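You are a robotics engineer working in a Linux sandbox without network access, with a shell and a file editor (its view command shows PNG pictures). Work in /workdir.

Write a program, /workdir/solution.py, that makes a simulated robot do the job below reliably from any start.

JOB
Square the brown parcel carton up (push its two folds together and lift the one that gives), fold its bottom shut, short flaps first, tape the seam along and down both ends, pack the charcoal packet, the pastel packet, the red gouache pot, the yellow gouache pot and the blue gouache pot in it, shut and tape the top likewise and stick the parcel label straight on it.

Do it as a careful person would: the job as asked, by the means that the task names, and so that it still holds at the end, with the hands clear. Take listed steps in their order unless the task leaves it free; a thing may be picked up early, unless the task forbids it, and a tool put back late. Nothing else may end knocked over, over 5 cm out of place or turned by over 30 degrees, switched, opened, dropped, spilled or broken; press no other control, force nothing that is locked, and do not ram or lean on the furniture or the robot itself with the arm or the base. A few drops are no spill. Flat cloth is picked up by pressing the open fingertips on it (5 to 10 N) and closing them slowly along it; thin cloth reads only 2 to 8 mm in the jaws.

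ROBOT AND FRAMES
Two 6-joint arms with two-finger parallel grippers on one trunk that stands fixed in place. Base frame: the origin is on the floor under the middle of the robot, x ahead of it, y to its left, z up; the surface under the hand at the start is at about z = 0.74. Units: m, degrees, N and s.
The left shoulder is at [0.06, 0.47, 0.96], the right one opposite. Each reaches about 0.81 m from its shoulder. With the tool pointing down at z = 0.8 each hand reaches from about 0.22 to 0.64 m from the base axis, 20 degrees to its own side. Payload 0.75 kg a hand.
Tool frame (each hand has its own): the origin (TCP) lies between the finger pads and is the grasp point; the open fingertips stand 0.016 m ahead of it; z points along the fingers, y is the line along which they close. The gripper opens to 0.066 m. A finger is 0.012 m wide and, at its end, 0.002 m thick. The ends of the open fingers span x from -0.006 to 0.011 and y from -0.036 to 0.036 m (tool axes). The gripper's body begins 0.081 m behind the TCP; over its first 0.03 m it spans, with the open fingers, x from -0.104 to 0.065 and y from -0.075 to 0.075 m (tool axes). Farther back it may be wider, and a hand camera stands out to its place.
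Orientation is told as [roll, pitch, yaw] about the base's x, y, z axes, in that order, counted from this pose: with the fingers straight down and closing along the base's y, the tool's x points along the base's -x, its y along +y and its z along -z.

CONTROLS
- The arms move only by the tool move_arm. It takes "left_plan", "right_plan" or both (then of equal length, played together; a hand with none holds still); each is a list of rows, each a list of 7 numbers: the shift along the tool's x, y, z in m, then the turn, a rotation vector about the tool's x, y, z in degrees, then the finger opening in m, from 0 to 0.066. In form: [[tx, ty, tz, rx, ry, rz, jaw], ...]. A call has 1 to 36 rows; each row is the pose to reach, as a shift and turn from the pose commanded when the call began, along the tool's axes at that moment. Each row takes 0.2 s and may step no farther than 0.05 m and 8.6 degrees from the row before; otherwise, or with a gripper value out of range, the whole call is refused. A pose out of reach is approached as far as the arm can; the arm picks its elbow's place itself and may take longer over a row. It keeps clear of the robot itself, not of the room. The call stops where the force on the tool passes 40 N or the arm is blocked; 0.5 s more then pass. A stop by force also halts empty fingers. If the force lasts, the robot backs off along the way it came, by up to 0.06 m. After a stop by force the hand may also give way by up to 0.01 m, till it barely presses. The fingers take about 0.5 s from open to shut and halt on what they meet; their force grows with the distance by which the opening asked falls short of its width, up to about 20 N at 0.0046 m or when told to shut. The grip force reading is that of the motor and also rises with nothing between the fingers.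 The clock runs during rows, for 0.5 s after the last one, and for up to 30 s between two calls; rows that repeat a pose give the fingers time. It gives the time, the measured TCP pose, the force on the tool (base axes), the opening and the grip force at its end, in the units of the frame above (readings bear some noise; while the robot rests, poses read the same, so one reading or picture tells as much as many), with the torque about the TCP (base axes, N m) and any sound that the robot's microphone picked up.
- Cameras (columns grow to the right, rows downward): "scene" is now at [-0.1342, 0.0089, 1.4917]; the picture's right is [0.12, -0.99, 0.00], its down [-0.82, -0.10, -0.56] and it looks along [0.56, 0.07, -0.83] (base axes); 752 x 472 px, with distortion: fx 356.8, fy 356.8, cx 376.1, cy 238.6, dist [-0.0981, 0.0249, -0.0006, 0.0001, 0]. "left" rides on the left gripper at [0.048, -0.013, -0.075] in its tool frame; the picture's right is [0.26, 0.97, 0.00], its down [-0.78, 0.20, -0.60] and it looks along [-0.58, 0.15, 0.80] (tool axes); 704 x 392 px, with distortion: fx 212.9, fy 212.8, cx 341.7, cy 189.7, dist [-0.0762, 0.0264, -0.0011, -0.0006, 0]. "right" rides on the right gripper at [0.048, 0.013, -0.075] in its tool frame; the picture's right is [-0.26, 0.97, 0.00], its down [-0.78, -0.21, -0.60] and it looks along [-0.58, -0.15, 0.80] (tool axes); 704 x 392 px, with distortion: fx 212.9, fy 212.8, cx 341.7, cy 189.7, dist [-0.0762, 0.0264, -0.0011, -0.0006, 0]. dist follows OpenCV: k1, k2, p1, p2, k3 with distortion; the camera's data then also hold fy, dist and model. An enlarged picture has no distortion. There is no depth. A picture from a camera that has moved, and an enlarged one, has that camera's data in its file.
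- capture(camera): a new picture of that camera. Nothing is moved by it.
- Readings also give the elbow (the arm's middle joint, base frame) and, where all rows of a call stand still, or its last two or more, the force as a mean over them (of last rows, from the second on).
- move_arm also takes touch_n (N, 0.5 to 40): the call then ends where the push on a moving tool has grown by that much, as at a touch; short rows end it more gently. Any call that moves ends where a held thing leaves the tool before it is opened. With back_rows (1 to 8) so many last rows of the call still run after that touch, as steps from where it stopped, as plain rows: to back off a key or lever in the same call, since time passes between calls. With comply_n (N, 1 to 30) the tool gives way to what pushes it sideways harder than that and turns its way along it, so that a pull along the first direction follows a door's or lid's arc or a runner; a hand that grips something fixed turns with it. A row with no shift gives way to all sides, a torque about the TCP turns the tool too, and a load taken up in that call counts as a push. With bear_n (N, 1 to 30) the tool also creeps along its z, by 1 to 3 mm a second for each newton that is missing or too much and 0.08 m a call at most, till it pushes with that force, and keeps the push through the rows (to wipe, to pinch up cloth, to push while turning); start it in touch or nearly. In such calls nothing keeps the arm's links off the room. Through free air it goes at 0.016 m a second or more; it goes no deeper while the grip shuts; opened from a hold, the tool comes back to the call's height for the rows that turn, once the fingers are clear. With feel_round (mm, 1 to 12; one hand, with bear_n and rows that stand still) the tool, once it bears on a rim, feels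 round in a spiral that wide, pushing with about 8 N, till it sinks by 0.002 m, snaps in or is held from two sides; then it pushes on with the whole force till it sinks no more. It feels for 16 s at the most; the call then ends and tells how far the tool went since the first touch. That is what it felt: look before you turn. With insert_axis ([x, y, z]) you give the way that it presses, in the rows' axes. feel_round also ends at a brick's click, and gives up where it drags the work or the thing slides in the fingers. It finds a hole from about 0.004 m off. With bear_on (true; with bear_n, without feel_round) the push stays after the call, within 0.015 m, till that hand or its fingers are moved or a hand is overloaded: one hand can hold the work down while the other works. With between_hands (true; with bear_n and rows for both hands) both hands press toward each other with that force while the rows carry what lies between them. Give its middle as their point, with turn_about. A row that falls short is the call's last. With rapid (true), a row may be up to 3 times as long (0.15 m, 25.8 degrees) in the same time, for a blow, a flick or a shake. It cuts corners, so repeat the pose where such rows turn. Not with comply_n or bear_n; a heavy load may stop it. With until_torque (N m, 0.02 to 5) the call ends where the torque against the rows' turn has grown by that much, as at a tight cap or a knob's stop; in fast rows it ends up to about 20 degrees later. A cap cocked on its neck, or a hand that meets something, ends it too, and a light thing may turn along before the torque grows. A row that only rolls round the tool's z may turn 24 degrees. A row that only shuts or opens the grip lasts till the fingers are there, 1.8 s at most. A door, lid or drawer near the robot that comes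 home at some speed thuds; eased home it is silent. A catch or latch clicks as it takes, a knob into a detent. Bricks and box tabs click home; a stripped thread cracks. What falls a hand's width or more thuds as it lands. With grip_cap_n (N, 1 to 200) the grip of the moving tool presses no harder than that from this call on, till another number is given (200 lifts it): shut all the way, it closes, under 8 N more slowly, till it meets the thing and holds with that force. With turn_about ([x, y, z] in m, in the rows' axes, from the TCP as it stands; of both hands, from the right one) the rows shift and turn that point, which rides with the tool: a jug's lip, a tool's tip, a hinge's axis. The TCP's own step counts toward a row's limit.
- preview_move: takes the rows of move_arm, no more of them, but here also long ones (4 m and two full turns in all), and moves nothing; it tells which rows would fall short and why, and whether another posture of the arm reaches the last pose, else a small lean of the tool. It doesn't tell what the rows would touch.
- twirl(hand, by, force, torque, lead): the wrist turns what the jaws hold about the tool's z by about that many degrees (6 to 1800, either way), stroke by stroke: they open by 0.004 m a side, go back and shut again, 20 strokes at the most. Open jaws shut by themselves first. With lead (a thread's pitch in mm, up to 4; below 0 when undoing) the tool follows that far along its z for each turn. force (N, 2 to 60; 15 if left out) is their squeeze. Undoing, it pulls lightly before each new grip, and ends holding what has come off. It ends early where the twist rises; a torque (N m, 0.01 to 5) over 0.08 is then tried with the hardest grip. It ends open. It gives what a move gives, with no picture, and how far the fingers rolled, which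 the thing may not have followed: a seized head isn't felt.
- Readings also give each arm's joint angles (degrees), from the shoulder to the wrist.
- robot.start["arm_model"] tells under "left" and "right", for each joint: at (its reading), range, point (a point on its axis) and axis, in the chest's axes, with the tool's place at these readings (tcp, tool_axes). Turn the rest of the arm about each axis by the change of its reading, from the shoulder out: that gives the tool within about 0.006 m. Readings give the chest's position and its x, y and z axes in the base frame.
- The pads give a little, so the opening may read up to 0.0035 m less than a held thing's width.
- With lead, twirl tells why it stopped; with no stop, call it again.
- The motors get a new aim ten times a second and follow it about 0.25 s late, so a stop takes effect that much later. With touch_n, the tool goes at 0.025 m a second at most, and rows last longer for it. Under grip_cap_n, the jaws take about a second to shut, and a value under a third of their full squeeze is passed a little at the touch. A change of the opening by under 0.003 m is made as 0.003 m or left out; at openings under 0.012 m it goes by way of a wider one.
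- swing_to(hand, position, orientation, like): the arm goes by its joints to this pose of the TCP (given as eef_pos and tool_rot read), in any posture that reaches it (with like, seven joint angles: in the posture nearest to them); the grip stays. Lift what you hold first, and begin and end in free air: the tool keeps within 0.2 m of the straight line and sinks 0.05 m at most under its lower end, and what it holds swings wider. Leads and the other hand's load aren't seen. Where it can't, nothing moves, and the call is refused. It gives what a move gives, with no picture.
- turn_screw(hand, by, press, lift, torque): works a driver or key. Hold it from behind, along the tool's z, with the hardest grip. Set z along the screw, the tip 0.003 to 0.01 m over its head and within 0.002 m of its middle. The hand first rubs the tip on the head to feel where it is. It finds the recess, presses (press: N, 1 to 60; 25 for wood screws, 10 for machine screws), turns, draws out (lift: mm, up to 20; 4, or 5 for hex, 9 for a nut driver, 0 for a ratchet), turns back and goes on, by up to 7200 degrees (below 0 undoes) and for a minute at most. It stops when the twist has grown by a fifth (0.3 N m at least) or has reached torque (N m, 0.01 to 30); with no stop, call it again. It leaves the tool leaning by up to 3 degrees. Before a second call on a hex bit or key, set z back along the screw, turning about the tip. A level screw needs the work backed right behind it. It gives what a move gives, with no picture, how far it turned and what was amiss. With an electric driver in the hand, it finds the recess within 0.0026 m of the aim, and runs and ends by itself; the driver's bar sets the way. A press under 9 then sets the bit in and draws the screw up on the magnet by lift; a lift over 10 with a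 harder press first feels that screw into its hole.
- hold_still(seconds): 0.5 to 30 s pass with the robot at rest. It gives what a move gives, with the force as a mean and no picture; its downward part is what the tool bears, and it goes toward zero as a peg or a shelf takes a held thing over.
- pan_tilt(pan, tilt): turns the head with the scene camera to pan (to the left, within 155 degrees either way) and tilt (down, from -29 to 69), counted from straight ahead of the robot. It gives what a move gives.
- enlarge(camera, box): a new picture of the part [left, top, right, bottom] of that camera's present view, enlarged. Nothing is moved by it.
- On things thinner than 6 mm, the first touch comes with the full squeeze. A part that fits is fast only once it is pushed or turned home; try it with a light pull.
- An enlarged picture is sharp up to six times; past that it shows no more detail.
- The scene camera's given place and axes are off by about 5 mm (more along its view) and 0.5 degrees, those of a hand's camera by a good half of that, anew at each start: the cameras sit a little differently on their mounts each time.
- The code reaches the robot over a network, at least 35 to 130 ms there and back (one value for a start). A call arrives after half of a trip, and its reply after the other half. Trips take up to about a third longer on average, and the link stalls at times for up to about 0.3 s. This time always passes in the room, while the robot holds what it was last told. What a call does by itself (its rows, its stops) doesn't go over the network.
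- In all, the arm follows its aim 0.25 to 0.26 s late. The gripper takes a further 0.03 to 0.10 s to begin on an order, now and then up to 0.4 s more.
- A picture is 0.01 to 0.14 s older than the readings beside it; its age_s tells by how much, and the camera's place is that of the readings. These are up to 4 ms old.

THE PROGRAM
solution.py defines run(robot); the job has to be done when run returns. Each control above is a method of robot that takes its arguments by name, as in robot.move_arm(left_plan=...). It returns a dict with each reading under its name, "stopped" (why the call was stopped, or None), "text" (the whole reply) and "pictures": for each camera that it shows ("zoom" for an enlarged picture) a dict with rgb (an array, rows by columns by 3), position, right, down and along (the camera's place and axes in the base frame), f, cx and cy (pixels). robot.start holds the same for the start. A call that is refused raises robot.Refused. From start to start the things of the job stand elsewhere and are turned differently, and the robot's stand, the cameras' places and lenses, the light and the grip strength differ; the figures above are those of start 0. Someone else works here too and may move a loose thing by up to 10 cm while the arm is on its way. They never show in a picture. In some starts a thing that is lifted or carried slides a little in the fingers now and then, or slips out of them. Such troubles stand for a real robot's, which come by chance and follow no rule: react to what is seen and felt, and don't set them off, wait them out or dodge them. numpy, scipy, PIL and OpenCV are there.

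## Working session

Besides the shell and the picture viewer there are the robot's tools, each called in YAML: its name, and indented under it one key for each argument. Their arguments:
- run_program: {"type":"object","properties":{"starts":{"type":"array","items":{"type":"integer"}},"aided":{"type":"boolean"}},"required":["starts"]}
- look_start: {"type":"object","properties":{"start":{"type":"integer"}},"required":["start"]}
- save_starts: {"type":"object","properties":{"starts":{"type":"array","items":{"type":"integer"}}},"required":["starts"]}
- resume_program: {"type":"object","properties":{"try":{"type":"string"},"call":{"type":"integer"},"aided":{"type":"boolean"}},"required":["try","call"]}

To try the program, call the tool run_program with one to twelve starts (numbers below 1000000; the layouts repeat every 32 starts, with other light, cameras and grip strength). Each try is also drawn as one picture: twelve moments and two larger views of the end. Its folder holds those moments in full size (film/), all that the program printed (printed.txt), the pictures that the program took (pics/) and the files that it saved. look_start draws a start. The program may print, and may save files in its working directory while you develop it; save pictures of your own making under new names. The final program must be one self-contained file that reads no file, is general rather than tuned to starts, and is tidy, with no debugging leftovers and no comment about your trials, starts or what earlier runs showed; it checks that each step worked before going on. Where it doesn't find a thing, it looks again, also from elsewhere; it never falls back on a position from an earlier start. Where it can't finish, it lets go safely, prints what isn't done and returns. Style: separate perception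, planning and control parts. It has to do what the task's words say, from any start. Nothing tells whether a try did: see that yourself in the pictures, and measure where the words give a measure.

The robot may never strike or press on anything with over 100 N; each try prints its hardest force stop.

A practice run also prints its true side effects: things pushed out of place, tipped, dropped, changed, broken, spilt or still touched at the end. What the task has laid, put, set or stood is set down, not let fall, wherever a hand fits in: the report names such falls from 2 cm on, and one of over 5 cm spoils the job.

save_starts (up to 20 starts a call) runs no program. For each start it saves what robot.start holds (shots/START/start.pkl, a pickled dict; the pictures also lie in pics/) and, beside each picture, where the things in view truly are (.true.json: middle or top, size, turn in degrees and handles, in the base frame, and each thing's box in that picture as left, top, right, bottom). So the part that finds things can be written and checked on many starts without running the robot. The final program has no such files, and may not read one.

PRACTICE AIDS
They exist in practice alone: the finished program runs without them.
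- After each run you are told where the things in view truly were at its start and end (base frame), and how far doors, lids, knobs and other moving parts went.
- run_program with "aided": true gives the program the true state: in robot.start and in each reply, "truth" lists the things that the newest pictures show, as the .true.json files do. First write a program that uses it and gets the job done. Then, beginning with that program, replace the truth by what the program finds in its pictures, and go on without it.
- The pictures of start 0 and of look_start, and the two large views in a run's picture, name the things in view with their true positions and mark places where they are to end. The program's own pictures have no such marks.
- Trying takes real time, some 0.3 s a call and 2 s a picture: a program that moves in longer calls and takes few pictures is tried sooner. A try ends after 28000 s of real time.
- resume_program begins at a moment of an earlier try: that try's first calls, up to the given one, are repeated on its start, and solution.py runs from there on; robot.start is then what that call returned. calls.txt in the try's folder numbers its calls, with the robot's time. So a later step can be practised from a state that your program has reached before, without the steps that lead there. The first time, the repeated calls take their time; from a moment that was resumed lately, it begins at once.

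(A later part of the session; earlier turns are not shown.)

View /workdir/runs/002_start1/pics/000_scene.png

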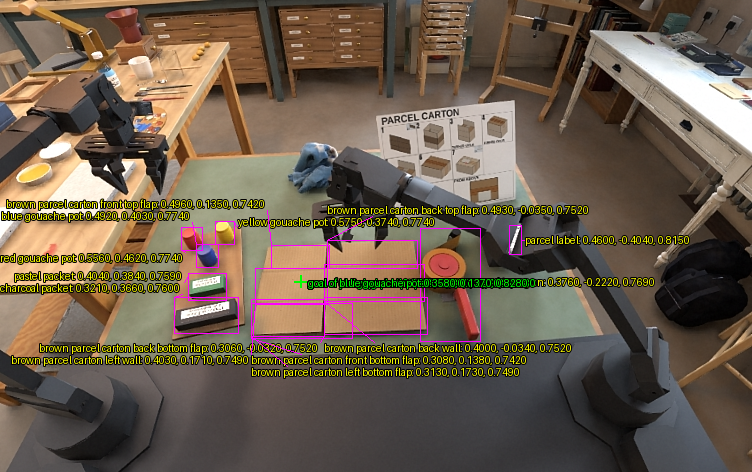

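```bash
cd /workdir; mkdir -p dev; cat > dev/mont.py <<'E'
import pickle, numpy as np, cv2, json
ims=[]
for s in range(16):
    d=pickle.load(open(f'shots/{s}/start.pkl','rb'))
    im=d['pictures']['scene']['rgb'][:,:,::-1].copy()
    cv2.putText(im,str(s),(10,30),0,1,(0,255,255),2)
    ims.append(im)
for k in range(0,16,4):
    cv2.imwrite(f'dev/m{k}.png',np.vstack([np.hstack(ims[k:k+2]),np.hstack(ims[k+2:k+4])]))
for s in range(16):
    T={}
    for c in ('scene','left','right'):
        for t in json.load(open(f'shots/{s}/pics/000_{c}.true.json'))['things']:
            T[t['name']]=t
    print('---',s)
    for n,t in T.items():
        if 'flap' in n or 'wall' in n: 
            continue
        print('  ',n,{k:v for k,v in t.items() if k not in('name','box')})
E
python3 dev/mont.py
```

```text
--- 0
   brown parcel carton {'centre': [0.34, 0.088, 0.742], 'size': [0.24, 0.101, 0.004], 'yaw': -90.0, 'tilt': 0, 'foot_top_z': [0.74, 0.743]}
   charcoal packet {'centre': [0.259, 0.335, 0.76], 'size': [0.14, 0.045, 0.024], 'yaw': 120.0, 'tilt': 0, 'foot_top_z': [0.748, 0.772]}
   brown parcel carton inside {'top': [0.295, 0.088, 0.828], 'size': [0.228, 0.158], 'yaw': -90.0}
   pastel packet {'centre': [0.333, 0.378, 0.759], 'size': [0.085, 0.045, 0.022], 'yaw': 120.0, 'tilt': 0, 'foot_top_z': [0.748, 0.77]}
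   red gouache pot {'centre': [0.453, 0.499, 0.774], 'size': [0.042, 0.042, 0.052], 'yaw': 120.0, 'tilt': 0, 'foot_top_z': [0.748, 0.8]}
   yellow gouache pot {'centre': [0.498, 0.422, 0.774], 'size': [0.042, 0.042, 0.052], 'yaw': 120.0, 'tilt': 0, 'foot_top_z': [0.748, 0.8]}
   blue gouache pot {'centre': [0.41, 0.423, 0.774], 'size': [0.042, 0.042, 0.052], 'yaw': 120.0, 'tilt': 0, 'foot_top_z': [0.748, 0.8]}
   parcel label {'centre': [0.384, -0.462, 0.815], 'size': [0.076, 0.114, 0.0], 'yaw': -90.0, 'tilt': 0, 'foot_top_z': [0.814, 0.816]}
--- 1
   brown parcel carton {'centre': [0.402, 0.136, 0.742], 'size': [0.24, 0.101, 0.004], 'yaw': -91.0, 'tilt': 0, 'foot_top_z': [0.74, 0.743]}
   charcoal packet {'centre': [0.321, 0.366, 0.76], 'size': [0.14, 0.045, 0.024], 'yaw': 102.0, 'tilt': 0, 'foot_top_z': [0.748, 0.772]}
   brown parcel carton inside {'top': [0.358, 0.137, 0.828], 'size': [0.228, 0.158], 'yaw': -91.0}
   pastel packet {'centre': [0.404, 0.384, 0.759], 'size': [0.085, 0.045, 0.022], 'yaw': 102.0, 'tilt': 0, 'foot_top_z': [0.748, 0.77]}
   red gouache pot {'centre': [0.556, 0.462, 0.774], 'size': [0.042, 0.042, 0.052], 'yaw': 102.0, 'tilt': 0, 'foot_top_z': [0.748, 0.8]}
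   yellow gouache pot {'centre': [0.575, 0.374, 0.774], 'size': [0.042, 0.042, 0.052], 'yaw': 102.0, 'tilt': 0, 'foot_top_z': [0.748, 0.8]}
   blue gouache pot {'centre': [0.492, 0.403, 0.774], 'size': [0.042, 0.042, 0.052], 'yaw': 102.0, 'tilt': 0, 'foot_top_z': [0.748, 0.8]}
   parcel label {'centre': [0.46, -0.404, 0.815], 'size': [0.076, 0.114, 0.0], 'yaw': -91.0, 'tilt': 0, 'foot_top_z': [0.814, 0.816]}
   red tape gun {'centre': [0.376, -0.222, 0.769], 'size': [0.307, 0.125, 0.058], 'yaw': 3.0, 'tilt': 0, 'foot_top_z': [0.74, 0.798], 'handles': [[0.284, -0.245, 0.769]]}
--- 2
   charcoal packet {'centre': [0.564, 0.374, 0.76], 'size': [0.14, 0.045, 0.024], 'yaw': -87.0, 'tilt': 0, 'foot_top_z': [0.748, 0.772]}
   brown parcel carton inside {'top': [0.321, 0.118, 0.828], 'size': [0.228, 0.158], 'yaw': -93.0}
   pastel packet {'centre': [0.479, 0.37, 0.759], 'size': [0.085, 0.045, 0.022], 'yaw': -87.0, 'tilt': 0, 'foot_top_z': [0.748, 0.77]}
   red gouache pot {'centre': [0.317, 0.316, 0.774], 'size': [0.042, 0.042, 0.052], 'yaw': -87.0, 'tilt': 0, 'foot_top_z': [0.748, 0.8]}
   yellow gouache pot {'centre': [0.312, 0.406, 0.774], 'size': [0.042, 0.042, 0.052], 'yaw': -87.0, 'tilt': 0, 'foot_top_z': [0.748, 0.8]}
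   blue gouache pot {'centre': [0.389, 0.365, 0.774], 'size': [0.042, 0.042, 0.052], 'yaw': -87.0, 'tilt': 0, 'foot_top_z': [0.748, 0.8]}
   parcel label {'centre': [0.467, -0.474, 0.815], 'size': [0.076, 0.114, 0.0], 'yaw': -85.0, 'tilt': 0, 'foot_top_z': [0.814, 0.816]}
   red tape gun {'centre': [0.405, -0.262, 0.769], 'size': [0.307, 0.125, 0.058], 'yaw': -9.0, 'tilt': 0, 'foot_top_z': [0.74, 0.798], 'handles': [[0.31, -0.264, 0.769]]}
--- 3
   brown parcel carton {'centre': [0.348, 0.133, 0.742], 'size': [0.24, 0.101, 0.004], 'yaw': -85.0, 'tilt': 0, 'foot_top_z': [0.74, 0.743]}
   charcoal packet {'centre': [0.249, 0.374, 0.76], 'size': [0.14, 0.045, 0.024], 'yaw': 102.0, 'tilt': 0, 'foot_top_z': [0.748, 0.772]}
   brown parcel carton inside {'top': [0.303, 0.129, 0.828], 'size': [0.228, 0.158], 'yaw': -85.0}
   pastel packet {'centre': [0.332, 0.392, 0.759], 'size': [0.085, 0.045, 0.022], 'yaw': 102.0, 'tilt': 0, 'foot_top_z': [0.748, 0.77]}
   red gouache pot {'centre': [0.484, 0.471, 0.774], 'size': [0.042, 0.042, 0.052], 'yaw': 102.0, 'tilt': 0, 'foot_top_z': [0.748, 0.8]}
   yellow gouache pot {'centre': [0.503, 0.383, 0.774], 'size': [0.042, 0.042, 0.052], 'yaw': 102.0, 'tilt': 0, 'foot_top_z': [0.748, 0.8]}
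   blue gouache pot {'centre': [0.42, 0.411, 0.774], 'size': [0.042, 0.042, 0.052], 'yaw': 102.0, 'tilt': 0, 'foot_top_z': [0.748, 0.8]}
   parcel label {'centre': [0.424, -0.48, 0.815], 'size': [0.076, 0.114, 0.0], 'yaw': -74.0, 'tilt': 0, 'foot_top_z': [0.814, 0.816]}
   label feeder {'centre': [0.449, -0.473, 0.777], 'size': [0.12, 0.118, 0.075], 'yaw': -74.0, 'tilt': 0, 'foot_top_z': [0.74, 0.815]}
   red tape gun {'centre': [0.353, -0.305, 0.769], 'size': [0.307, 0.125, 0.058], 'yaw': 6.0, 'tilt': 0, 'foot_top_z': [0.74, 0.798], 'handles': [[0.261, -0.331, 0.769]]}
   parcel goods board {'centre': [0.371, 0.4, 0.744], 'size': [0.17, 0.33, 0.008], 'yaw': 102.0, 'tilt': 0, 'foot_top_z': [0.74, 0.748]}
   carton leaflet {'centre': [0.718, -0.321, 0.873], 'size': [0.42, 0.193, 0.265], 'yaw': -86.0, 'tilt': 0, 'foot_top_z': [0.74, 1.005]}
   small canvas {'centre': [0.63, 0.72, 0.869], 'size': [0.24, 0.18, 0.018], 'yaw': -3.0, 'tilt': 0, 'foot_top_z': [0.86, 0.878]}
--- 4
   brown parcel carton {'centre': [0.349, 0.134, 0.742], 'size': [0.24, 0.101, 0.004], 'yaw': -87.0, 'tilt': 0, 'foot_top_z': [0.74, 0.743]}
   charcoal packet {'centre': [0.512, 0.368, 0.76], 'size': [0.14, 0.045, 0.024], 'yaw': -101.0, 'tilt': 0, 'foot_top_z': [0.748, 0.772]}
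   brown parcel carton inside {'top': [0.304, 0.132, 0.828], 'size': [0.228, 0.158], 'yaw': -87.0}
   pastel packet {'centre': [0.428, 0.385, 0.759], 'size': [0.085, 0.045, 0.022], 'yaw': -101.0, 'tilt': 0, 'foot_top_z': [0.748, 0.77]}
   red gouache pot {'centre': [0.258, 0.372, 0.774], 'size': [0.042, 0.042, 0.052], 'yaw': -101.0, 'tilt': 0, 'foot_top_z': [0.748, 0.8]}
   yellow gouache pot {'centre': [0.275, 0.461, 0.774], 'size': [0.042, 0.042, 0.052], 'yaw': -101.0, 'tilt': 0, 'foot_top_z': [0.748, 0.8]}
   blue gouache pot {'centre': [0.34, 0.402, 0.774], 'size': [0.042, 0.042, 0.052], 'yaw': -101.0, 'tilt': 0, 'foot_top_z': [0.748, 0.8]}
   parcel label {'centre': [0.382, -0.424, 0.815], 'size': [0.076, 0.114, 0.0], 'yaw': -89.0, 'tilt': 0, 'foot_top_z': [0.814, 0.816]}
   label feeder {'centre': [0.408, -0.424, 0.777], 'size': [0.12, 0.118, 0.075], 'yaw': -89.0, 'tilt': 0, 'foot_top_z': [0.74, 0.815]}
   parcel goods board {'centre': [0.389, 0.392, 0.744], 'size': [0.17, 0.33, 0.008], 'yaw': -101.0, 'tilt': 0, 'foot_top_z': [0.74, 0.748]}
   red tape gun {'centre': [0.331, -0.23, 0.769], 'size': [0.307, 0.125, 0.058], 'yaw': 5.0, 'tilt': 0, 'foot_top_z': [0.74, 0.798], 'handles': [[0.239, -0.255, 0.769]]}
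--- 5
   charcoal packet {'centre': [0.528, 0.525, 0.76], 'size': [0.14, 0.045, 0.024], 'yaw': -59.0, 'tilt': 0, 'foot_top_z': [0.748, 0.772]}
   brown parcel carton inside {'top': [0.344, 0.167, 0.828], 'size': [0.228, 0.158], 'yaw': -107.0}
   pastel packet {'centre': [0.456, 0.481, 0.759], 'size': [0.085, 0.045, 0.022], 'yaw': -59.0, 'tilt': 0, 'foot_top_z': [0.748, 0.77]}
   red gouache pot {'centre': [0.338, 0.357, 0.774], 'size': [0.042, 0.042, 0.052], 'yaw': -59.0, 'tilt': 0, 'foot_top_z': [0.748, 0.8]}
   yellow gouache pot {'centre': [0.291, 0.434, 0.774], 'size': [0.042, 0.042, 0.052], 'yaw': -59.0, 'tilt': 0, 'foot_top_z': [0.748, 0.8]}
   blue gouache pot {'centre': [0.379, 0.434, 0.774], 'size': [0.042, 0.042, 0.052], 'yaw': -59.0, 'tilt': 0, 'foot_top_z': [0.748, 0.8]}
   parcel label {'centre': [0.418, -0.401, 0.815], 'size': [0.076, 0.114, 0.0], 'yaw': -92.0, 'tilt': 0, 'foot_top_z': [0.814, 0.816]}
   parcel goods board {'centre': [0.421, 0.46, 0.744], 'size': [0.17, 0.33, 0.008], 'yaw': -59.0, 'tilt': 0, 'foot_top_z': [0.74, 0.748]}
--- 6
   brown parcel carton {'centre': [0.37, 0.084, 0.742], 'size': [0.24, 0.101, 0.004], 'yaw': -67.0, 'tilt': 0, 'foot_top_z': [0.74, 0.743]}
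   charcoal packet {'centre': [0.494, 0.353, 0.76], 'size': [0.14, 0.045, 0.024], 'yaw': -87.0, 'tilt': 0, 'foot_top_z': [0.748, 0.772]}
   brown parcel carton inside {'top': [0.329, 0.067, 0.828], 'size': [0.228, 0.158], 'yaw': -67.0}
   pastel packet {'centre': [0.409, 0.348, 0.759], 'size': [0.085, 0.045, 0.022], 'yaw': -87.0, 'tilt': 0, 'foot_top_z': [0.748, 0.77]}
   red gouache pot {'centre': [0.246, 0.295, 0.774], 'size': [0.042, 0.042, 0.052], 'yaw': -87.0, 'tilt': 0, 'foot_top_z': [0.748, 0.8]}
   yellow gouache pot {'centre': [0.242, 0.385, 0.774], 'size': [0.042, 0.042, 0.052], 'yaw': -87.0, 'tilt': 0, 'foot_top_z': [0.748, 0.8]}
   blue gouache pot {'centre': [0.319, 0.344, 0.774], 'size': [0.042, 0.042, 0.052], 'yaw': -87.0, 'tilt': 0, 'foot_top_z': [0.748, 0.8]}
   parcel label {'centre': [0.413, -0.478, 0.815], 'size': [0.076, 0.114, 0.0], 'yaw': -77.0, 'tilt': 0, 'foot_top_z': [0.814, 0.816]}
--- 7
   brown parcel carton {'centre': [0.345, 0.148, 0.742], 'size': [0.24, 0.101, 0.004], 'yaw': -95.0, 'tilt': 0, 'foot_top_z': [0.74, 0.743]}
   charcoal packet {'centre': [0.31, 0.381, 0.76], 'size': [0.14, 0.045, 0.024], 'yaw': 104.0, 'tilt': 0, 'foot_top_z': [0.748, 0.772]}
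   brown parcel carton inside {'top': [0.301, 0.152, 0.828], 'size': [0.228, 0.158], 'yaw': -95.0}
   pastel packet {'centre': [0.392, 0.401, 0.759], 'size': [0.085, 0.045, 0.022], 'yaw': 104.0, 'tilt': 0, 'foot_top_z': [0.748, 0.77]}
   red gouache pot {'centre': [0.542, 0.484, 0.774], 'size': [0.042, 0.042, 0.052], 'yaw': 104.0, 'tilt': 0, 'foot_top_z': [0.748, 0.8]}
   yellow gouache pot {'centre': [0.563, 0.397, 0.774], 'size': [0.042, 0.042, 0.052], 'yaw': 104.0, 'tilt': 0, 'foot_top_z': [0.748, 0.8]}
   blue gouache pot {'centre': [0.48, 0.423, 0.774], 'size': [0.042, 0.042, 0.052], 'yaw': 104.0, 'tilt': 0, 'foot_top_z': [0.748, 0.8]}
   parcel label {'centre': [0.448, -0.425, 0.815], 'size': [0.076, 0.114, 0.0], 'yaw': -88.0, 'tilt': 0, 'foot_top_z': [0.814, 0.816]}
--- 8
   brown parcel carton {'centre': [0.381, 0.14, 0.742], 'size': [0.24, 0.101, 0.004], 'yaw': -88.0, 'tilt': 0, 'foot_top_z': [0.74, 0.743]}
   charcoal packet {'centre': [0.545, 0.393, 0.76], 'size': [0.14, 0.045, 0.024], 'yaw': -84.0, 'tilt': 0, 'foot_top_z': [0.748, 0.772]}
   brown parcel carton inside {'top': [0.336, 0.138, 0.828], 'size': [0.228, 0.158], 'yaw': -88.0}
   pastel packet {'centre': [0.46, 0.384, 0.759], 'size': [0.085, 0.045, 0.022], 'yaw': -84.0, 'tilt': 0, 'foot_top_z': [0.748, 0.77]}
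   red gouache pot {'centre': [0.301, 0.322, 0.774], 'size': [0.042, 0.042, 0.052], 'yaw': -84.0, 'tilt': 0, 'foot_top_z': [0.748, 0.8]}
   yellow gouache pot {'centre': [0.292, 0.412, 0.774], 'size': [0.042, 0.042, 0.052], 'yaw': -84.0, 'tilt': 0, 'foot_top_z': [0.748, 0.8]}
   blue gouache pot {'centre': [0.371, 0.375, 0.774], 'size': [0.042, 0.042, 0.052], 'yaw': -84.0, 'tilt': 0, 'foot_top_z': [0.748, 0.8]}
   parcel label {'centre': [0.423, -0.427, 0.815], 'size': [0.076, 0.114, 0.0], 'yaw': -94.0, 'tilt': 0, 'foot_top_z': [0.814, 0.816]}
--- 9
   brown parcel carton {'centre': [0.339, 0.105, 0.742], 'size': [0.24, 0.101, 0.004], 'yaw': -90.0, 'tilt': 0, 'foot_top_z': [0.74, 0.743]}
   charcoal packet {'centre': [0.316, 0.402, 0.76], 'size': [0.14, 0.045, 0.024], 'yaw': 75.0, 'tilt': 0, 'foot_top_z': [0.748, 0.772]}
   brown parcel carton inside {'top': [0.294, 0.105, 0.828], 'size': [0.228, 0.158], 'yaw': -90.0}
   pastel packet {'centre': [0.398, 0.38, 0.759], 'size': [0.085, 0.045, 0.022], 'yaw': 75.0, 'tilt': 0, 'foot_top_z': [0.748, 0.77]}
   red gouache pot {'centre': [0.569, 0.38, 0.774], 'size': [0.042, 0.042, 0.052], 'yaw': 75.0, 'tilt': 0, 'foot_top_z': [0.748, 0.8]}
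   yellow gouache pot {'centre': [0.545, 0.293, 0.774], 'size': [0.042, 0.042, 0.052], 'yaw': 75.0, 'tilt': 0, 'foot_top_z': [0.748, 0.8]}
   blue gouache pot {'centre': [0.485, 0.356, 0.774], 'size': [0.042, 0.042, 0.052], 'yaw': 75.0, 'tilt': 0, 'foot_top_z': [0.748, 0.8]}
   parcel label {'centre': [0.481, -0.475, 0.815], 'size': [0.076, 0.114, 0.0], 'yaw': -80.0, 'tilt': 0, 'foot_top_z': [0.814, 0.816]}
--- 10
   brown parcel carton {'centre': [0.408, 0.137, 0.742], 'size': [0.24, 0.101, 0.004], 'yaw': -88.0, 'tilt': 0, 'foot_top_z': [0.74, 0.743]}
   charcoal packet {'centre': [0.544, 0.383, 0.76], 'size': [0.14, 0.045, 0.024], 'yaw': -87.0, 'tilt': 0, 'foot_top_z': [0.748, 0.772]}
   brown parcel carton inside {'top': [0.364, 0.135, 0.828], 'size': [0.228, 0.158], 'yaw': -88.0}
   pastel packet {'centre': [0.459, 0.379, 0.759], 'size': [0.085, 0.045, 0.022], 'yaw': -87.0, 'tilt': 0, 'foot_top_z': [0.748, 0.77]}
   red gouache pot {'centre': [0.297, 0.325, 0.774], 'size': [0.042, 0.042, 0.052], 'yaw': -87.0, 'tilt': 0, 'foot_top_z': [0.748, 0.8]}
   yellow gouache pot {'centre': [0.292, 0.415, 0.774], 'size': [0.042, 0.042, 0.052], 'yaw': -87.0, 'tilt': 0, 'foot_top_z': [0.748, 0.8]}
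   blue gouache pot {'centre': [0.369, 0.374, 0.774], 'size': [0.042, 0.042, 0.052], 'yaw': -87.0, 'tilt': 0, 'foot_top_z': [0.748, 0.8]}
   parcel label {'centre': [0.424, -0.427, 0.815], 'size': [0.076, 0.114, 0.0], 'yaw': -71.0, 'tilt': 0, 'foot_top_z': [0.814, 0.816]}
   parcel goods board {'centre': [0.419, 0.376, 0.744], 'size': [0.17, 0.33, 0.008], 'yaw': -87.0, 'tilt': 0, 'foot_top_z': [0.74, 0.748]}
--- 11
   brown parcel carton {'centre': [0.302, 0.139, 0.742], 'size': [0.24, 0.101, 0.004], 'yaw': -84.0, 'tilt': 0, 'foot_top_z': [0.74, 0.743]}
   charcoal packet {'centre': [0.507, 0.371, 0.76], 'size': [0.14, 0.045, 0.024], 'yaw': -91.0, 'tilt': 0, 'foot_top_z': [0.748, 0.772]}
   brown parcel carton inside {'top': [0.258, 0.134, 0.828], 'size': [0.228, 0.158], 'yaw': -84.0}
   pastel packet {'centre': [0.422, 0.373, 0.759], 'size': [0.085, 0.045, 0.022], 'yaw': -91.0, 'tilt': 0, 'foot_top_z': [0.748, 0.77]}
   red gouache pot {'centre': [0.256, 0.331, 0.774], 'size': [0.042, 0.042, 0.052], 'yaw': -91.0, 'tilt': 0, 'foot_top_z': [0.748, 0.8]}
   yellow gouache pot {'centre': [0.258, 0.421, 0.774], 'size': [0.042, 0.042, 0.052], 'yaw': -91.0, 'tilt': 0, 'foot_top_z': [0.748, 0.8]}
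   blue gouache pot {'centre': [0.332, 0.375, 0.774], 'size': [0.042, 0.042, 0.052], 'yaw': -91.0, 'tilt': 0, 'foot_top_z': [0.748, 0.8]}
   parcel label {'centre': [0.379, -0.482, 0.815], 'size': [0.076, 0.114, 0.0], 'yaw': -71.0, 'tilt': 0, 'foot_top_z': [0.814, 0.816]}
--- 12
   charcoal packet {'centre': [0.323, 0.472, 0.76], 'size': [0.14, 0.045, 0.024], 'yaw': 62.0, 'tilt': 0, 'foot_top_z': [0.748, 0.772]}
   brown parcel carton inside {'top': [0.349, 0.124, 0.828], 'size': [0.228, 0.158], 'yaw': -107.0}
   pastel packet {'centre': [0.398, 0.432, 0.759], 'size': [0.085, 0.045, 0.022], 'yaw': 62.0, 'tilt': 0, 'foot_top_z': [0.748, 0.77]}
   red gouache pot {'centre': [0.565, 0.394, 0.774], 'size': [0.042, 0.042, 0.052], 'yaw': 62.0, 'tilt': 0, 'foot_top_z': [0.748, 0.8]}
   yellow gouache pot {'centre': [0.522, 0.314, 0.774], 'size': [0.042, 0.042, 0.052], 'yaw': 62.0, 'tilt': 0, 'foot_top_z': [0.748, 0.8]}
   blue gouache pot {'centre': [0.477, 0.389, 0.774], 'size': [0.042, 0.042, 0.052], 'yaw': 62.0, 'tilt': 0, 'foot_top_z': [0.748, 0.8]}
   parcel label {'centre': [0.467, -0.471, 0.815], 'size': [0.076, 0.114, 0.0], 'yaw': -90.0, 'tilt': 0, 'foot_top_z': [0.814, 0.816]}
   parcel goods board {'centre': [0.433, 0.413, 0.744], 'size': [0.17, 0.33, 0.008], 'yaw': 62.0, 'tilt': 0, 'foot_top_z': [0.74, 0.748]}
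--- 13
   charcoal packet {'centre': [0.529, 0.479, 0.76], 'size': [0.14, 0.045, 0.024], 'yaw': -47.0, 'tilt': 0, 'foot_top_z': [0.748, 0.772]}
   brown parcel carton inside {'top': [0.342, 0.083, 0.828], 'size': [0.228, 0.158], 'yaw': -88.0}
   pastel packet {'centre': [0.467, 0.421, 0.759], 'size': [0.085, 0.045, 0.022], 'yaw': -47.0, 'tilt': 0, 'foot_top_z': [0.748, 0.77]}
   red gouache pot {'centre': [0.377, 0.276, 0.774], 'size': [0.042, 0.042, 0.052], 'yaw': -47.0, 'tilt': 0, 'foot_top_z': [0.748, 0.8]}
   yellow gouache pot {'centre': [0.316, 0.341, 0.774], 'size': [0.042, 0.042, 0.052], 'yaw': -47.0, 'tilt': 0, 'foot_top_z': [0.748, 0.8]}
   blue gouache pot {'centre': [0.401, 0.36, 0.774], 'size': [0.042, 0.042, 0.052], 'yaw': -47.0, 'tilt': 0, 'foot_top_z': [0.748, 0.8]}
   parcel label {'centre': [0.48, -0.47, 0.815], 'size': [0.076, 0.114, 0.0], 'yaw': -72.0, 'tilt': 0, 'foot_top_z': [0.814, 0.816]}
   parcel goods board {'centre': [0.438, 0.394, 0.744], 'size': [0.17, 0.33, 0.008], 'yaw': -47.0, 'tilt': 0, 'foot_top_z': [0.74, 0.748]}
--- 14
   brown parcel carton {'centre': [0.31, 0.098, 0.742], 'size': [0.24, 0.101, 0.004], 'yaw': -73.0, 'tilt': 0, 'foot_top_z': [0.74, 0.743]}
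   charcoal packet {'centre': [0.27, 0.429, 0.76], 'size': [0.14, 0.045, 0.024], 'yaw': 84.0, 'tilt': 0, 'foot_top_z': [0.748, 0.772]}
   brown parcel carton inside {'top': [0.267, 0.086, 0.828], 'size': [0.228, 0.158], 'yaw': -73.0}
   pastel packet {'centre': [0.354, 0.42, 0.759], 'size': [0.085, 0.045, 0.022], 'yaw': 84.0, 'tilt': 0, 'foot_top_z': [0.748, 0.77]}
   red gouache pot {'centre': [0.523, 0.449, 0.774], 'size': [0.042, 0.042, 0.052], 'yaw': 84.0, 'tilt': 0, 'foot_top_z': [0.748, 0.8]}
   yellow gouache pot {'centre': [0.514, 0.359, 0.774], 'size': [0.042, 0.042, 0.052], 'yaw': 84.0, 'tilt': 0, 'foot_top_z': [0.748, 0.8]}
   blue gouache pot {'centre': [0.444, 0.411, 0.774], 'size': [0.042, 0.042, 0.052], 'yaw': 84.0, 'tilt': 0, 'foot_top_z': [0.748, 0.8]}
   parcel label {'centre': [0.381, -0.469, 0.815], 'size': [0.076, 0.114, 0.0], 'yaw': -97.0, 'tilt': 0, 'foot_top_z': [0.814, 0.816]}
--- 15
   brown parcel carton {'centre': [0.406, 0.094, 0.742], 'size': [0.24, 0.101, 0.004], 'yaw': -101.0, 'tilt': 0, 'foot_top_z': [0.74, 0.743]}
   charcoal packet {'centre': [0.558, 0.364, 0.76], 'size': [0.14, 0.045, 0.024], 'yaw': -109.0, 'tilt': 0, 'foot_top_z': [0.748, 0.772]}
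   brown parcel carton inside {'top': [0.362, 0.103, 0.828], 'size': [0.228, 0.158], 'yaw': -101.0}
   pastel packet {'centre': [0.477, 0.391, 0.759], 'size': [0.085, 0.045, 0.022], 'yaw': -109.0, 'tilt': 0, 'foot_top_z': [0.748, 0.77]}
   red gouache pot {'centre': [0.307, 0.401, 0.774], 'size': [0.042, 0.042, 0.052], 'yaw': -109.0, 'tilt': 0, 'foot_top_z': [0.748, 0.8]}
   yellow gouache pot {'centre': [0.336, 0.486, 0.774], 'size': [0.042, 0.042, 0.052], 'yaw': -109.0, 'tilt': 0, 'foot_top_z': [0.748, 0.8]}
   blue gouache pot {'centre': [0.392, 0.42, 0.774], 'size': [0.042, 0.042, 0.052], 'yaw': -109.0, 'tilt': 0, 'foot_top_z': [0.748, 0.8]}
   parcel label {'centre': [0.418, -0.487, 0.815], 'size': [0.076, 0.114, 0.0], 'yaw': -74.0, 'tilt': 0, 'foot_top_z': [0.814, 0.816]}
```

View /workdir/dev/m0.png

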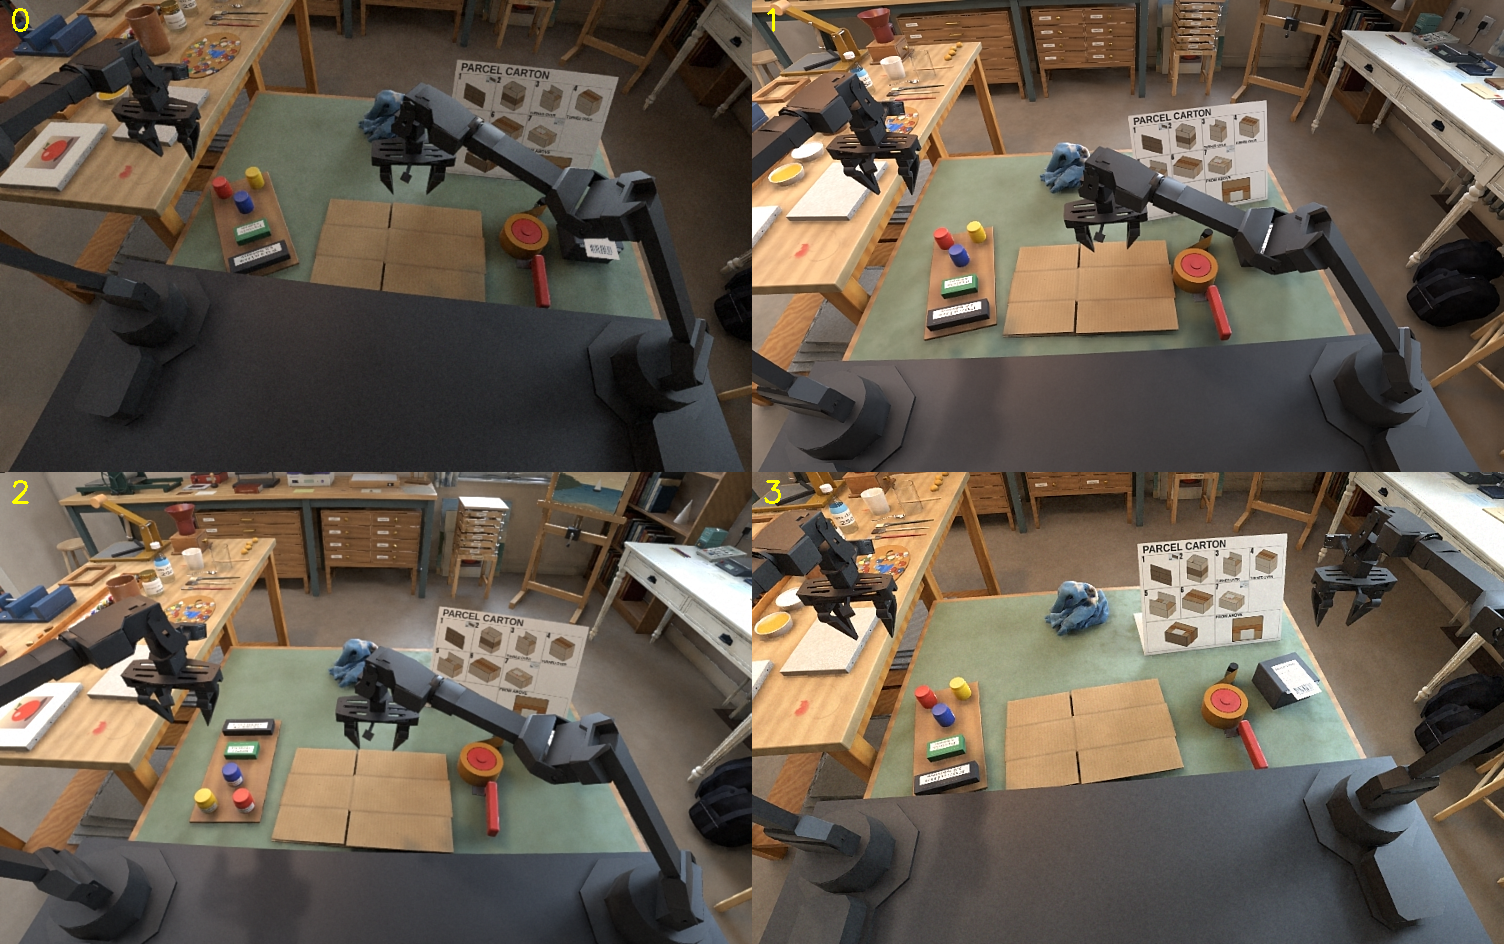

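```bash
cd /workdir; cat > solution.py <<'E'
import numpy as np, json, os, sys
def run(robot):
    print(os.getcwd(), sys.version, os.listdir('.'))
    print(robot.start.keys())
    print(json.dumps(robot.start.get('truth'))[:6000])
    r=robot.enlarge(camera='scene', box=[380,55,545,190])
    print(r['text'])
    print({k:v for k,v in r['pictures']['zoom'].items() if k!='rgb'}, r['pictures']['zoom']['rgb'].shape)
    robot.enlarge(camera='scene', box=[380,55,465,125])
    robot.enlarge(camera='scene', box=[455,55,540,125])
    robot.enlarge(camera='scene', box=[380,110,465,185])
    robot.enlarge(camera='scene', box=[455,110,540,185])
    robot.enlarge(camera='scene', box=[435,180,535,305])
    robot.enlarge(camera='scene', box=[490,170,590,245])
    robot.enlarge(camera='scene', box=[240,195,440,325])
    robot.enlarge(camera='scene', box=[140,195,250,330])
    r=robot.move_arm(right_plan=[[0,0,0.01,0,0,0,0.066]])
    print(r.keys()); print(r['text'])
    print(json.dumps(r.get('truth'))[:16000])
E
```

```text
(no output)
```

run_program:
  starts: [3]
  aided: true

```text
start 3: the program ran to its end; ended at 1 s after 10 calls; force stops 0; side effects: none; picture: runs/003_start3/film.png
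truly, at the start (base frame, m): brown parcel carton middle [0.348, 0.133, 0.742], turned -85.0 degrees; charcoal packet middle [0.249, 0.374, 0.76], turned 102.0 degrees; brown parcel carton inside top [0.303, 0.129, 0.828], turned -85.0 degrees; pastel packet middle [0.332, 0.392, 0.759], turned 102.0 degrees; red gouache pot middle [0.484, 0.471, 0.774], turned 102.0 degrees; yellow gouache pot middle [0.503, 0.383, 0.774], turned 102.0 degrees; blue gouache pot middle [0.42, 0.411, 0.774], turned 102.0 degrees; parcel label middle [0.424, -0.48, 0.815], turned -74.0 degrees; label feeder middle [0.449, -0.473, 0.777], turned -74.0 degrees; red tape gun middle [0.353, -0.305, 0.769], turned 6.0 degrees; parcel goods board middle [0.371, 0.4, 0.744], turned 102.0 degrees; brown parcel carton left top flap middle [0.434, 0.176, 0.749], turned to 0.0 degrees (shut 90.0, open 0.0); carton leaflet middle [0.718, -0.321, 0.873], turned -86.0 degrees; small canvas middle [0.63, 0.72, 0.869], turned -3.0 degrees; brown parcel carton left wall middle [0.345, 0.168, 0.749], turned to 2.0 degrees (shut 90.0, open 0.0); brown parcel carton front top flap middle [0.441, 0.141, 0.742], turned to 0.0 degrees (shut 90.0, open 0.0)
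truly, at the end (base frame, m): brown parcel carton middle [0.348, 0.133, 0.742], turned -85.0 degrees; charcoal packet middle [0.249, 0.374, 0.76], turned 102.0 degrees; brown parcel carton inside top [0.303, 0.129, 0.828], turned -85.0 degrees; pastel packet middle [0.332, 0.392, 0.759], turned 102.0 degrees; red gouache pot middle [0.484, 0.471, 0.774], turned 102.0 degrees; yellow gouache pot middle [0.503, 0.383, 0.774], turned 102.0 degrees; blue gouache pot middle [0.42, 0.411, 0.774], turned 102.0 degrees; parcel label middle [0.424, -0.48, 0.815], turned -74.0 degrees; label feeder middle [0.449, -0.473, 0.777], turned -74.0 degrees; red tape gun middle [0.353, -0.305, 0.769], turned 6.0 degrees; parcel goods board middle [0.371, 0.4, 0.744], turned 102.0 degrees; carton leaflet middle [0.718, -0.321, 0.873], turned -86.0 degrees; brown parcel carton left top flap middle [0.434, 0.176, 0.749], turned to 0.0 degrees (shut 90.0, open 0.0); small canvas middle [0.63, 0.72, 0.869], turned -3.0 degrees; brown parcel carton left wall middle [0.345, 0.168, 0.749], turned to 2.0 degrees (shut 90.0, open 0.0); brown parcel carton front top flap middle [0.441, 0.141, 0.742], turned to 0.0 degrees (shut 90.0, open 0.0)
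truly, parts that move: brown parcel carton left top flap turns from 90 (shut) to 0 (open) degrees: 0 at the start, 0 to 0 on the way, 0 at the end; brown parcel carton left wall turns from 90 (shut) to 0 (open) degrees: 2 at the start, 2 to 2 on the way, 2 at the end; brown parcel carton front top flap turns from 90 (shut) to 0 (open) degrees: 0 at the start, 0 to 0 on the way, 0 at the end
.348, 0.133, 0.742], "size": [0.24, 0.101, 0.004], "yaw": -85.0, "tilt": 0, "foot_top_z": [0.74, 0.743]}, {"name": "charcoal packet", "centre": [0.249, 0.374, 0.76], "size": [0.14, 0.045, 0.024], "yaw": 102.0, "tilt": 0, "foot_top_z": [0.748, 0.772]}, {"name": "brown parcel carton inside", "top": [0.303, 0.129, 0.828], "size": [0.228, 0.158], "yaw": -85.0}, {"name": "pastel packet", "centre": [0.332, 0.392, 0.759], "size": [0.085, 0.045, 0.022], "yaw": 102.0, "tilt": 0, "foot_top_z": [0.748, 0.77]}, {"name": "red gouache pot", "centre": [0.484, 0.471, 0.774], "size": [0.042, 0.042, 0.052], "yaw": 102.0, "tilt": 0, "foot_top_z": [0.748, 0.8]}, {"name": "yellow gouache pot", "centre": [0.503, 0.383, 0.774], "size": [0.042, 0.042, 0.052], "yaw": 102.0, "tilt": 0, "foot_top_z": [0.748, 0.8]}, {"name": "blue gouache pot", "centre": [0.42, 0.411, 0.774], "size": [0.042, 0.042, 0.052], "yaw": 102.0, "tilt": 0, "foot_top_z": [0.748, 0.8]}, {"name": "parcel label", "centre": [0.424, -0.48, 0.815], "size": [0.076, 0.114, 0.0], "yaw": -74.0, "tilt": 0, "foot_top_z": [0.814, 0.816]}, {"name": "label feeder", "centre": [0.449, -0.473, 0.777], "size": [0.12, 0.118, 0.075], "yaw": -74.0, "tilt": 0, "foot_top_z": [0.74, 0.815]}, {"name": "red tape gun", "centre": [0.353, -0.305, 0.769], "size": [0.307, 0.125, 0.058], "yaw": 6.0, "tilt": 0, "foot_top_z": [0.74, 0.798], "handles": [[0.261, -0.331, 0.769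]]}, {"name": "parcel goods board", "centre": [0.371, 0.4, 0.744], "size": [0.17, 0.33, 0.008], "yaw": 102.0, "tilt": 0, "foot_top_z": [0.74, 0.748]}, {"name": "carton leaflet", "centre": [0.718, -0.321, 0.873], "size": [0.42, 0.193, 0.265], "yaw": -86.0, "tilt": 0, "foot_top_z": [0.74, 1.005]}, {"name": "brown parcel carton left top flap", "centre": [0.434, 0.176, 0.749], "handles": [[0.469, 0.179, 0.749]], "moves": "turns", "axis": [-0.09, 1.0, -0.03], "pivot": [0.391, 0.172, 0.749], "now": 0.0, "shut_open": [90.0, 0.0]}, {"name": "small canvas", "centre": [0.63, 0.72, 0.869], "size": [0.24, 0.18, 0.018], "yaw": -3.0, "tilt": 0, "foot_top_z": [0.86, 0.878]}, {"name": "brown parcel carton left wall", "centre": [0.345, 0.168, 0.749], "moves": "turns", "axis": [-1.0, -0.09, 0.0], "pivot": [0.352, 0.083, 0.75], "now": 2.0, "shut_open": [90.0, 0.0]}, {"name": "brown parcel carton front top flap", "centre": [0.441, 0.141, 0.742], "handles": [[0.476, 0.144, 0.742]], "moves": "turns", "axis": [0.09, -1.0, 0.0], "pivot": [0.398, 0.137, 0.742], "now": 0.0, "shut_open": [90.0, 0.0]}]
```

```bash
cd /workdir; ls -R runs/003_start3; cat runs/003_start3/calls.txt; cut -c1-1500 runs/003_start3/printed.txt | head -80
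```

```text
runs/003_start3:
calls.txt
film
film.png
pics
printed.txt
solution.py

runs/003_start3/film:
00_0s.png
01_0s.png
02_0s.png
03_0s.png
04_0s.png
05_0s.png
06_1s.png
07_1s.png
08_1s.png
09_1s.png
10_1s.png
11_1s.png

runs/003_start3/pics:
000_left.json
000_left.png
000_right.json
000_right.png
000_scene.json
000_scene.png
001_zoom.json
001_zoom.png
002_zoom.json
002_zoom.png
003_zoom.json
003_zoom.png
004_zoom.json
004_zoom.png
005_zoom.json
005_zoom.png
006_zoom.json
006_zoom.png
007_zoom.json
007_zoom.png
008_zoom.json
008_zoom.png
009_zoom.json
009_zoom.png
1 0.1 s enlarge
2 0.1 s enlarge
3 0.2 s enlarge
4 0.2 s enlarge
5 0.3 s enlarge
6 0.4 s enlarge
7 0.4 s enlarge
8 0.5 s enlarge
9 0.6 s enlarge
10 1.3 s move_arm
/workdir/runs/003_start3 3.13.15 (main, Aug  5 2026, 12:25:43) [GCC 15.3.0] ['.link', 'solution.py', 'printed.txt', 'pics']
dict_keys(['stopped', 'text', 't', 'left_eef_pos', 'left_tool_rot', 'left_wrist_force', 'left_wrist_torque', 'left_grip_width', 'left_grip_force', 'left_joint angles', 'left_elbow', 'right_eef_pos', 'right_tool_rot', 'right_wrist_force', 'right_wrist_torque', 'right_grip_width', 'right_grip_force', 'right_joint angles', 'right_elbow', 'chest position', 'chest axes', 'head pan, tilt', 'truth', 'pictures', 'arm_model'])
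[{"name": "brown parcel carton", "centre": [0.348, 0.133, 0.742], "size": [0.24, 0.101, 0.004], "yaw": -85.0, "tilt": 0, "foot_top_z": [0.74, 0.743]}, {"name": "charcoal packet", "centre": [0.249, 0.374, 0.76], "size": [0.14, 0.045, 0.024], "yaw": 102.0, "tilt": 0, "foot_top_z": [0.748, 0.772]}, {"name": "brown parcel carton inside", "top": [0.303, 0.129, 0.828], "size": [0.228, 0.158], "yaw": -85.0}, {"name": "pastel packet", "centre": [0.332, 0.392, 0.759], "size": [0.085, 0.045, 0.022], "yaw": 102.0, "tilt": 0, "foot_top_z": [0.748, 0.77]}, {"name": "red gouache pot", "centre": [0.484, 0.471, 0.774], "size": [0.042, 0.042, 0.052], "yaw": 102.0, "tilt": 0, "foot_top_z": [0.748, 0.8]}, {"name": "yellow gouache pot", "centre": [0.503, 0.383, 0.774], "size": [0.042, 0.042, 0.052], "yaw": 102.0, "tilt": 0, "foot_top_z": [0.748, 0.8]}, {"name": "blue gouache pot", "centre": [0.42, 0.411, 0.774], "size": [0.042, 0.042, 0.052], "yaw": 102.0, "tilt": 0, "foot_top_z": [0.748, 0.8]}, {"name": "parcel label", "centre": [0.424, -0.48, 0.815], "size": [0.076, 0.114, 0.0], "yaw": -74.0, "tilt": 0, "foot_top_z": [0.814, 0.816]}, {"name": "label feeder", "centre": [0.449, -0.473, 0.777], "size": [0.12, 0.118, 0.075], "yaw": -74.0, "tilt": 0, "foot_top_z": [0.74, 0.815]}, {"name": "red tape gun", "centre": [0.353, -0.305, 0.769], "size": [0.307, 0.125, 0.058], "yaw": 6.0, "tilt": 0, "foot_top_z": [0.74, 0.798], "handles": [[0.261, -0.331, 0.769]]}, {"name": "parcel goods board", "centre": [
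3.30 times; it has an f, cx and cy of its own
{'position': array([-0.1317, -0.0073,  1.4946]), 'right': array([-0.0961, -0.9954,  0.    ]), 'down': array([-0.8008,  0.0773, -0.5939]), 'along': array([ 0.5911, -0.0571, -0.8046]), 'f': 1210.8, 'cx': 78.6, 'cy': 632.1, 'age_s': 0.034} (472, 752, 3)
dict_keys(['stopped', 'text', 't', 'left_eef_pos', 'left_tool_rot', 'left_wrist_force', 'left_wrist_torque', 'left_grip_width', 'left_grip_force', 'left_joint angles', 'left_elbow', 'right_eef_pos', 'right_tool_rot', 'right_wrist_force', 'right_wrist_torque', 'right_grip_width', 'right_grip_force', 'right_joint angles', 'right_elbow', "right joints allow a turn about the tool's z of", 'chest position', 'chest axes', 'head pan, tilt', 'truth', 'pictures'])
t: 1.3
left_eef_pos: [0.4094, 0.4276, 1.0659]
left_tool_rot: [0.2, 0.6, 0.0]
left_wrist_force: [-0.3, 0.2, -0.1]
left_wrist_torque: [-0.02, -0.02, -0.01]
left_grip_width: 0.0661
left_grip_force: 0.2
left_joint angles: [7.0, -1.0, 0.0, 90.2, -0.1, 91.5, 6.9]
left_elbow: [0.114, 0.4629, 1.2609]
right_eef_pos: [0.3961, -0.4702, 1.0289]
right_tool_rot: [-0.1, 0.3, 0.1]
right_wrist_force: [4.2, -0.6, 4.8]
right_wrist_torque: [0.04, 0.29, -0.03]
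right_grip_width: 0.0661
right_grip_force: 0.0
right_joint angles: [0.0, -3.8, 0.0, 100.5, -0.1, 83.8, -0.2]
right_elbow: [0.099, -0.4699, 1.2629]
right joints allow a turn about the tool's z of: [170.0, -170.0]
chest position: [0.0002, -0.0, 0.9599]
chest axes: [[1.0, 0.0, 0.0], [0.0, 1.0, 0.0], [0.0, 0.0, 1.0]]
head pan, tilt: [-5.5, 53.6]
[{"name": "brown parcel carton", "centre": [0.348, 0.133, 0.742], "size": [0.24, 0.101, 0.004], "yaw": -85.0, "tilt": 0, "foot_top_z": [0.74, 0.743]}, {"name": "charcoal packet", "centre": [0.249, 0.374, 0.76], "size": [0.14, 0.045, 0.024], "yaw": 102.0, "tilt": 0, "foot_top_z": [0.748, 0.772]}, {"name": "brown parcel carton inside", "top": [0.303, 0.129, 0.828], "size": [0.228, 0.158], "yaw": -85.0}, {"name": "pastel packet", "centre": [0.332, 0.392, 0.759], "size": [0.085, 0.045, 0.022], "yaw": 102.0, "tilt": 0, "foot_top_z": [0.748, 0.77]}, {"name": "red gouache pot", "centre": [0.484, 0.471, 0.774], "size": [0.042, 0.042, 0.052], "yaw": 102.0, "tilt": 0, "foot_top_z": [0.748, 0.8]}, {"name": "yellow gouache pot", "centre": [0.503, 0.383, 0.774], "size": [0.042, 0.042, 0.052], "yaw": 102.0, "tilt": 0, "foot_top_z": [0.748, 0.8]}, {"name": "blue gouache pot", "centre": [0.42, 0.411, 0.774], "size": [0.042, 0.042, 0.052], "yaw": 102.0, "tilt": 0, "foot_top_z": [0.748, 0.8]}, {"name": "parcel label", "centre": [0.424, -0.48, 0.815], "size": [0.076, 0.114, 0.0], "yaw": -74.0, "tilt": 0, "foot_top_z": [0.814, 0.816]}, {"name": "label feeder", "centre": [0.449, -0.473, 0.777], "size": [0.12, 0.118, 0.075], "yaw": -74.0, "tilt": 0, "foot_top_z": [0.74, 0.815]}, {"name": "red tape gun", "centre": [0.353, -0.305, 0.769], "size": [0.307, 0.125, 0.058], "yaw": 6.0, "tilt": 0, "foot_top_z": [0.74, 0.798], "handles": [[0.261, -0.331, 0.769]]},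 {"name": "parcel goods board", "centre": [
```

View /workdir/runs/003_start3/film.png

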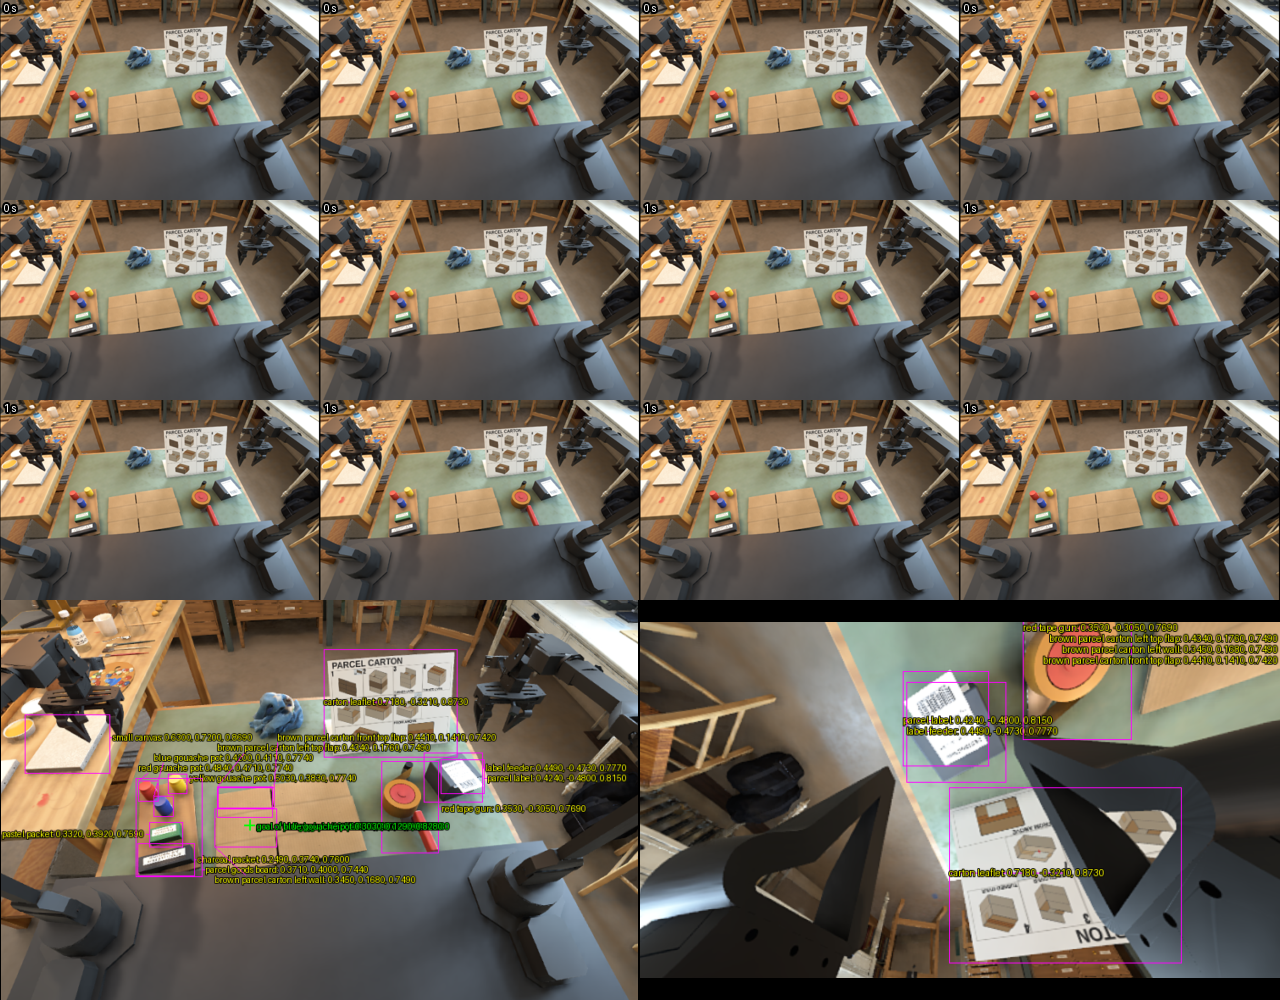

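```bash
cd /workdir; cat > dev/tile.py <<'E'
import sys, cv2, numpy as np, os
out=sys.argv[1]; cols=int(sys.argv[2]); scale=float(sys.argv[3]); fs=sys.argv[4:]
ims=[]
for f in fs:
    im=cv2.imread(f)
    if scale!=1: im=cv2.resize(im,None,fx=scale,fy=scale,interpolation=cv2.INTER_AREA if scale<1 else cv2.INTER_CUBIC)
    cv2.putText(im,os.path.basename(f)[:-4],(4,16),0,0.5,(0,0,0),3);cv2.putText(im,os.path.basename(f)[:-4],(4,16),0,0.5,(0,255,255),1)
    ims.append(im)
h=max(i.shape[0] for i in ims); w=max(i.shape[1] for i in ims)
rows=(len(ims)+cols-1)//cols
M=np.zeros((rows*h,cols*w,3),np.uint8)
for k,i in enumerate(ims):
    r,c=divmod(k,cols); M[r*h:r*h+i.shape[0],c*w:c*w+i.shape[1]]=i
cv2.imwrite(out,M)
E
P=runs/003_start3/pics; python3 dev/tile.py dev/a.png 2 1 $P/002_zoom.png $P/003_zoom.png $P/004_zoom.png $P/005_zoom.png;  python3 dev/tile.py dev/b.png 2 1 $P/006_zoom.png $P/007_zoom.png $P/008_zoom.png $P/009_zoom.png
```

```text
(no output)
```

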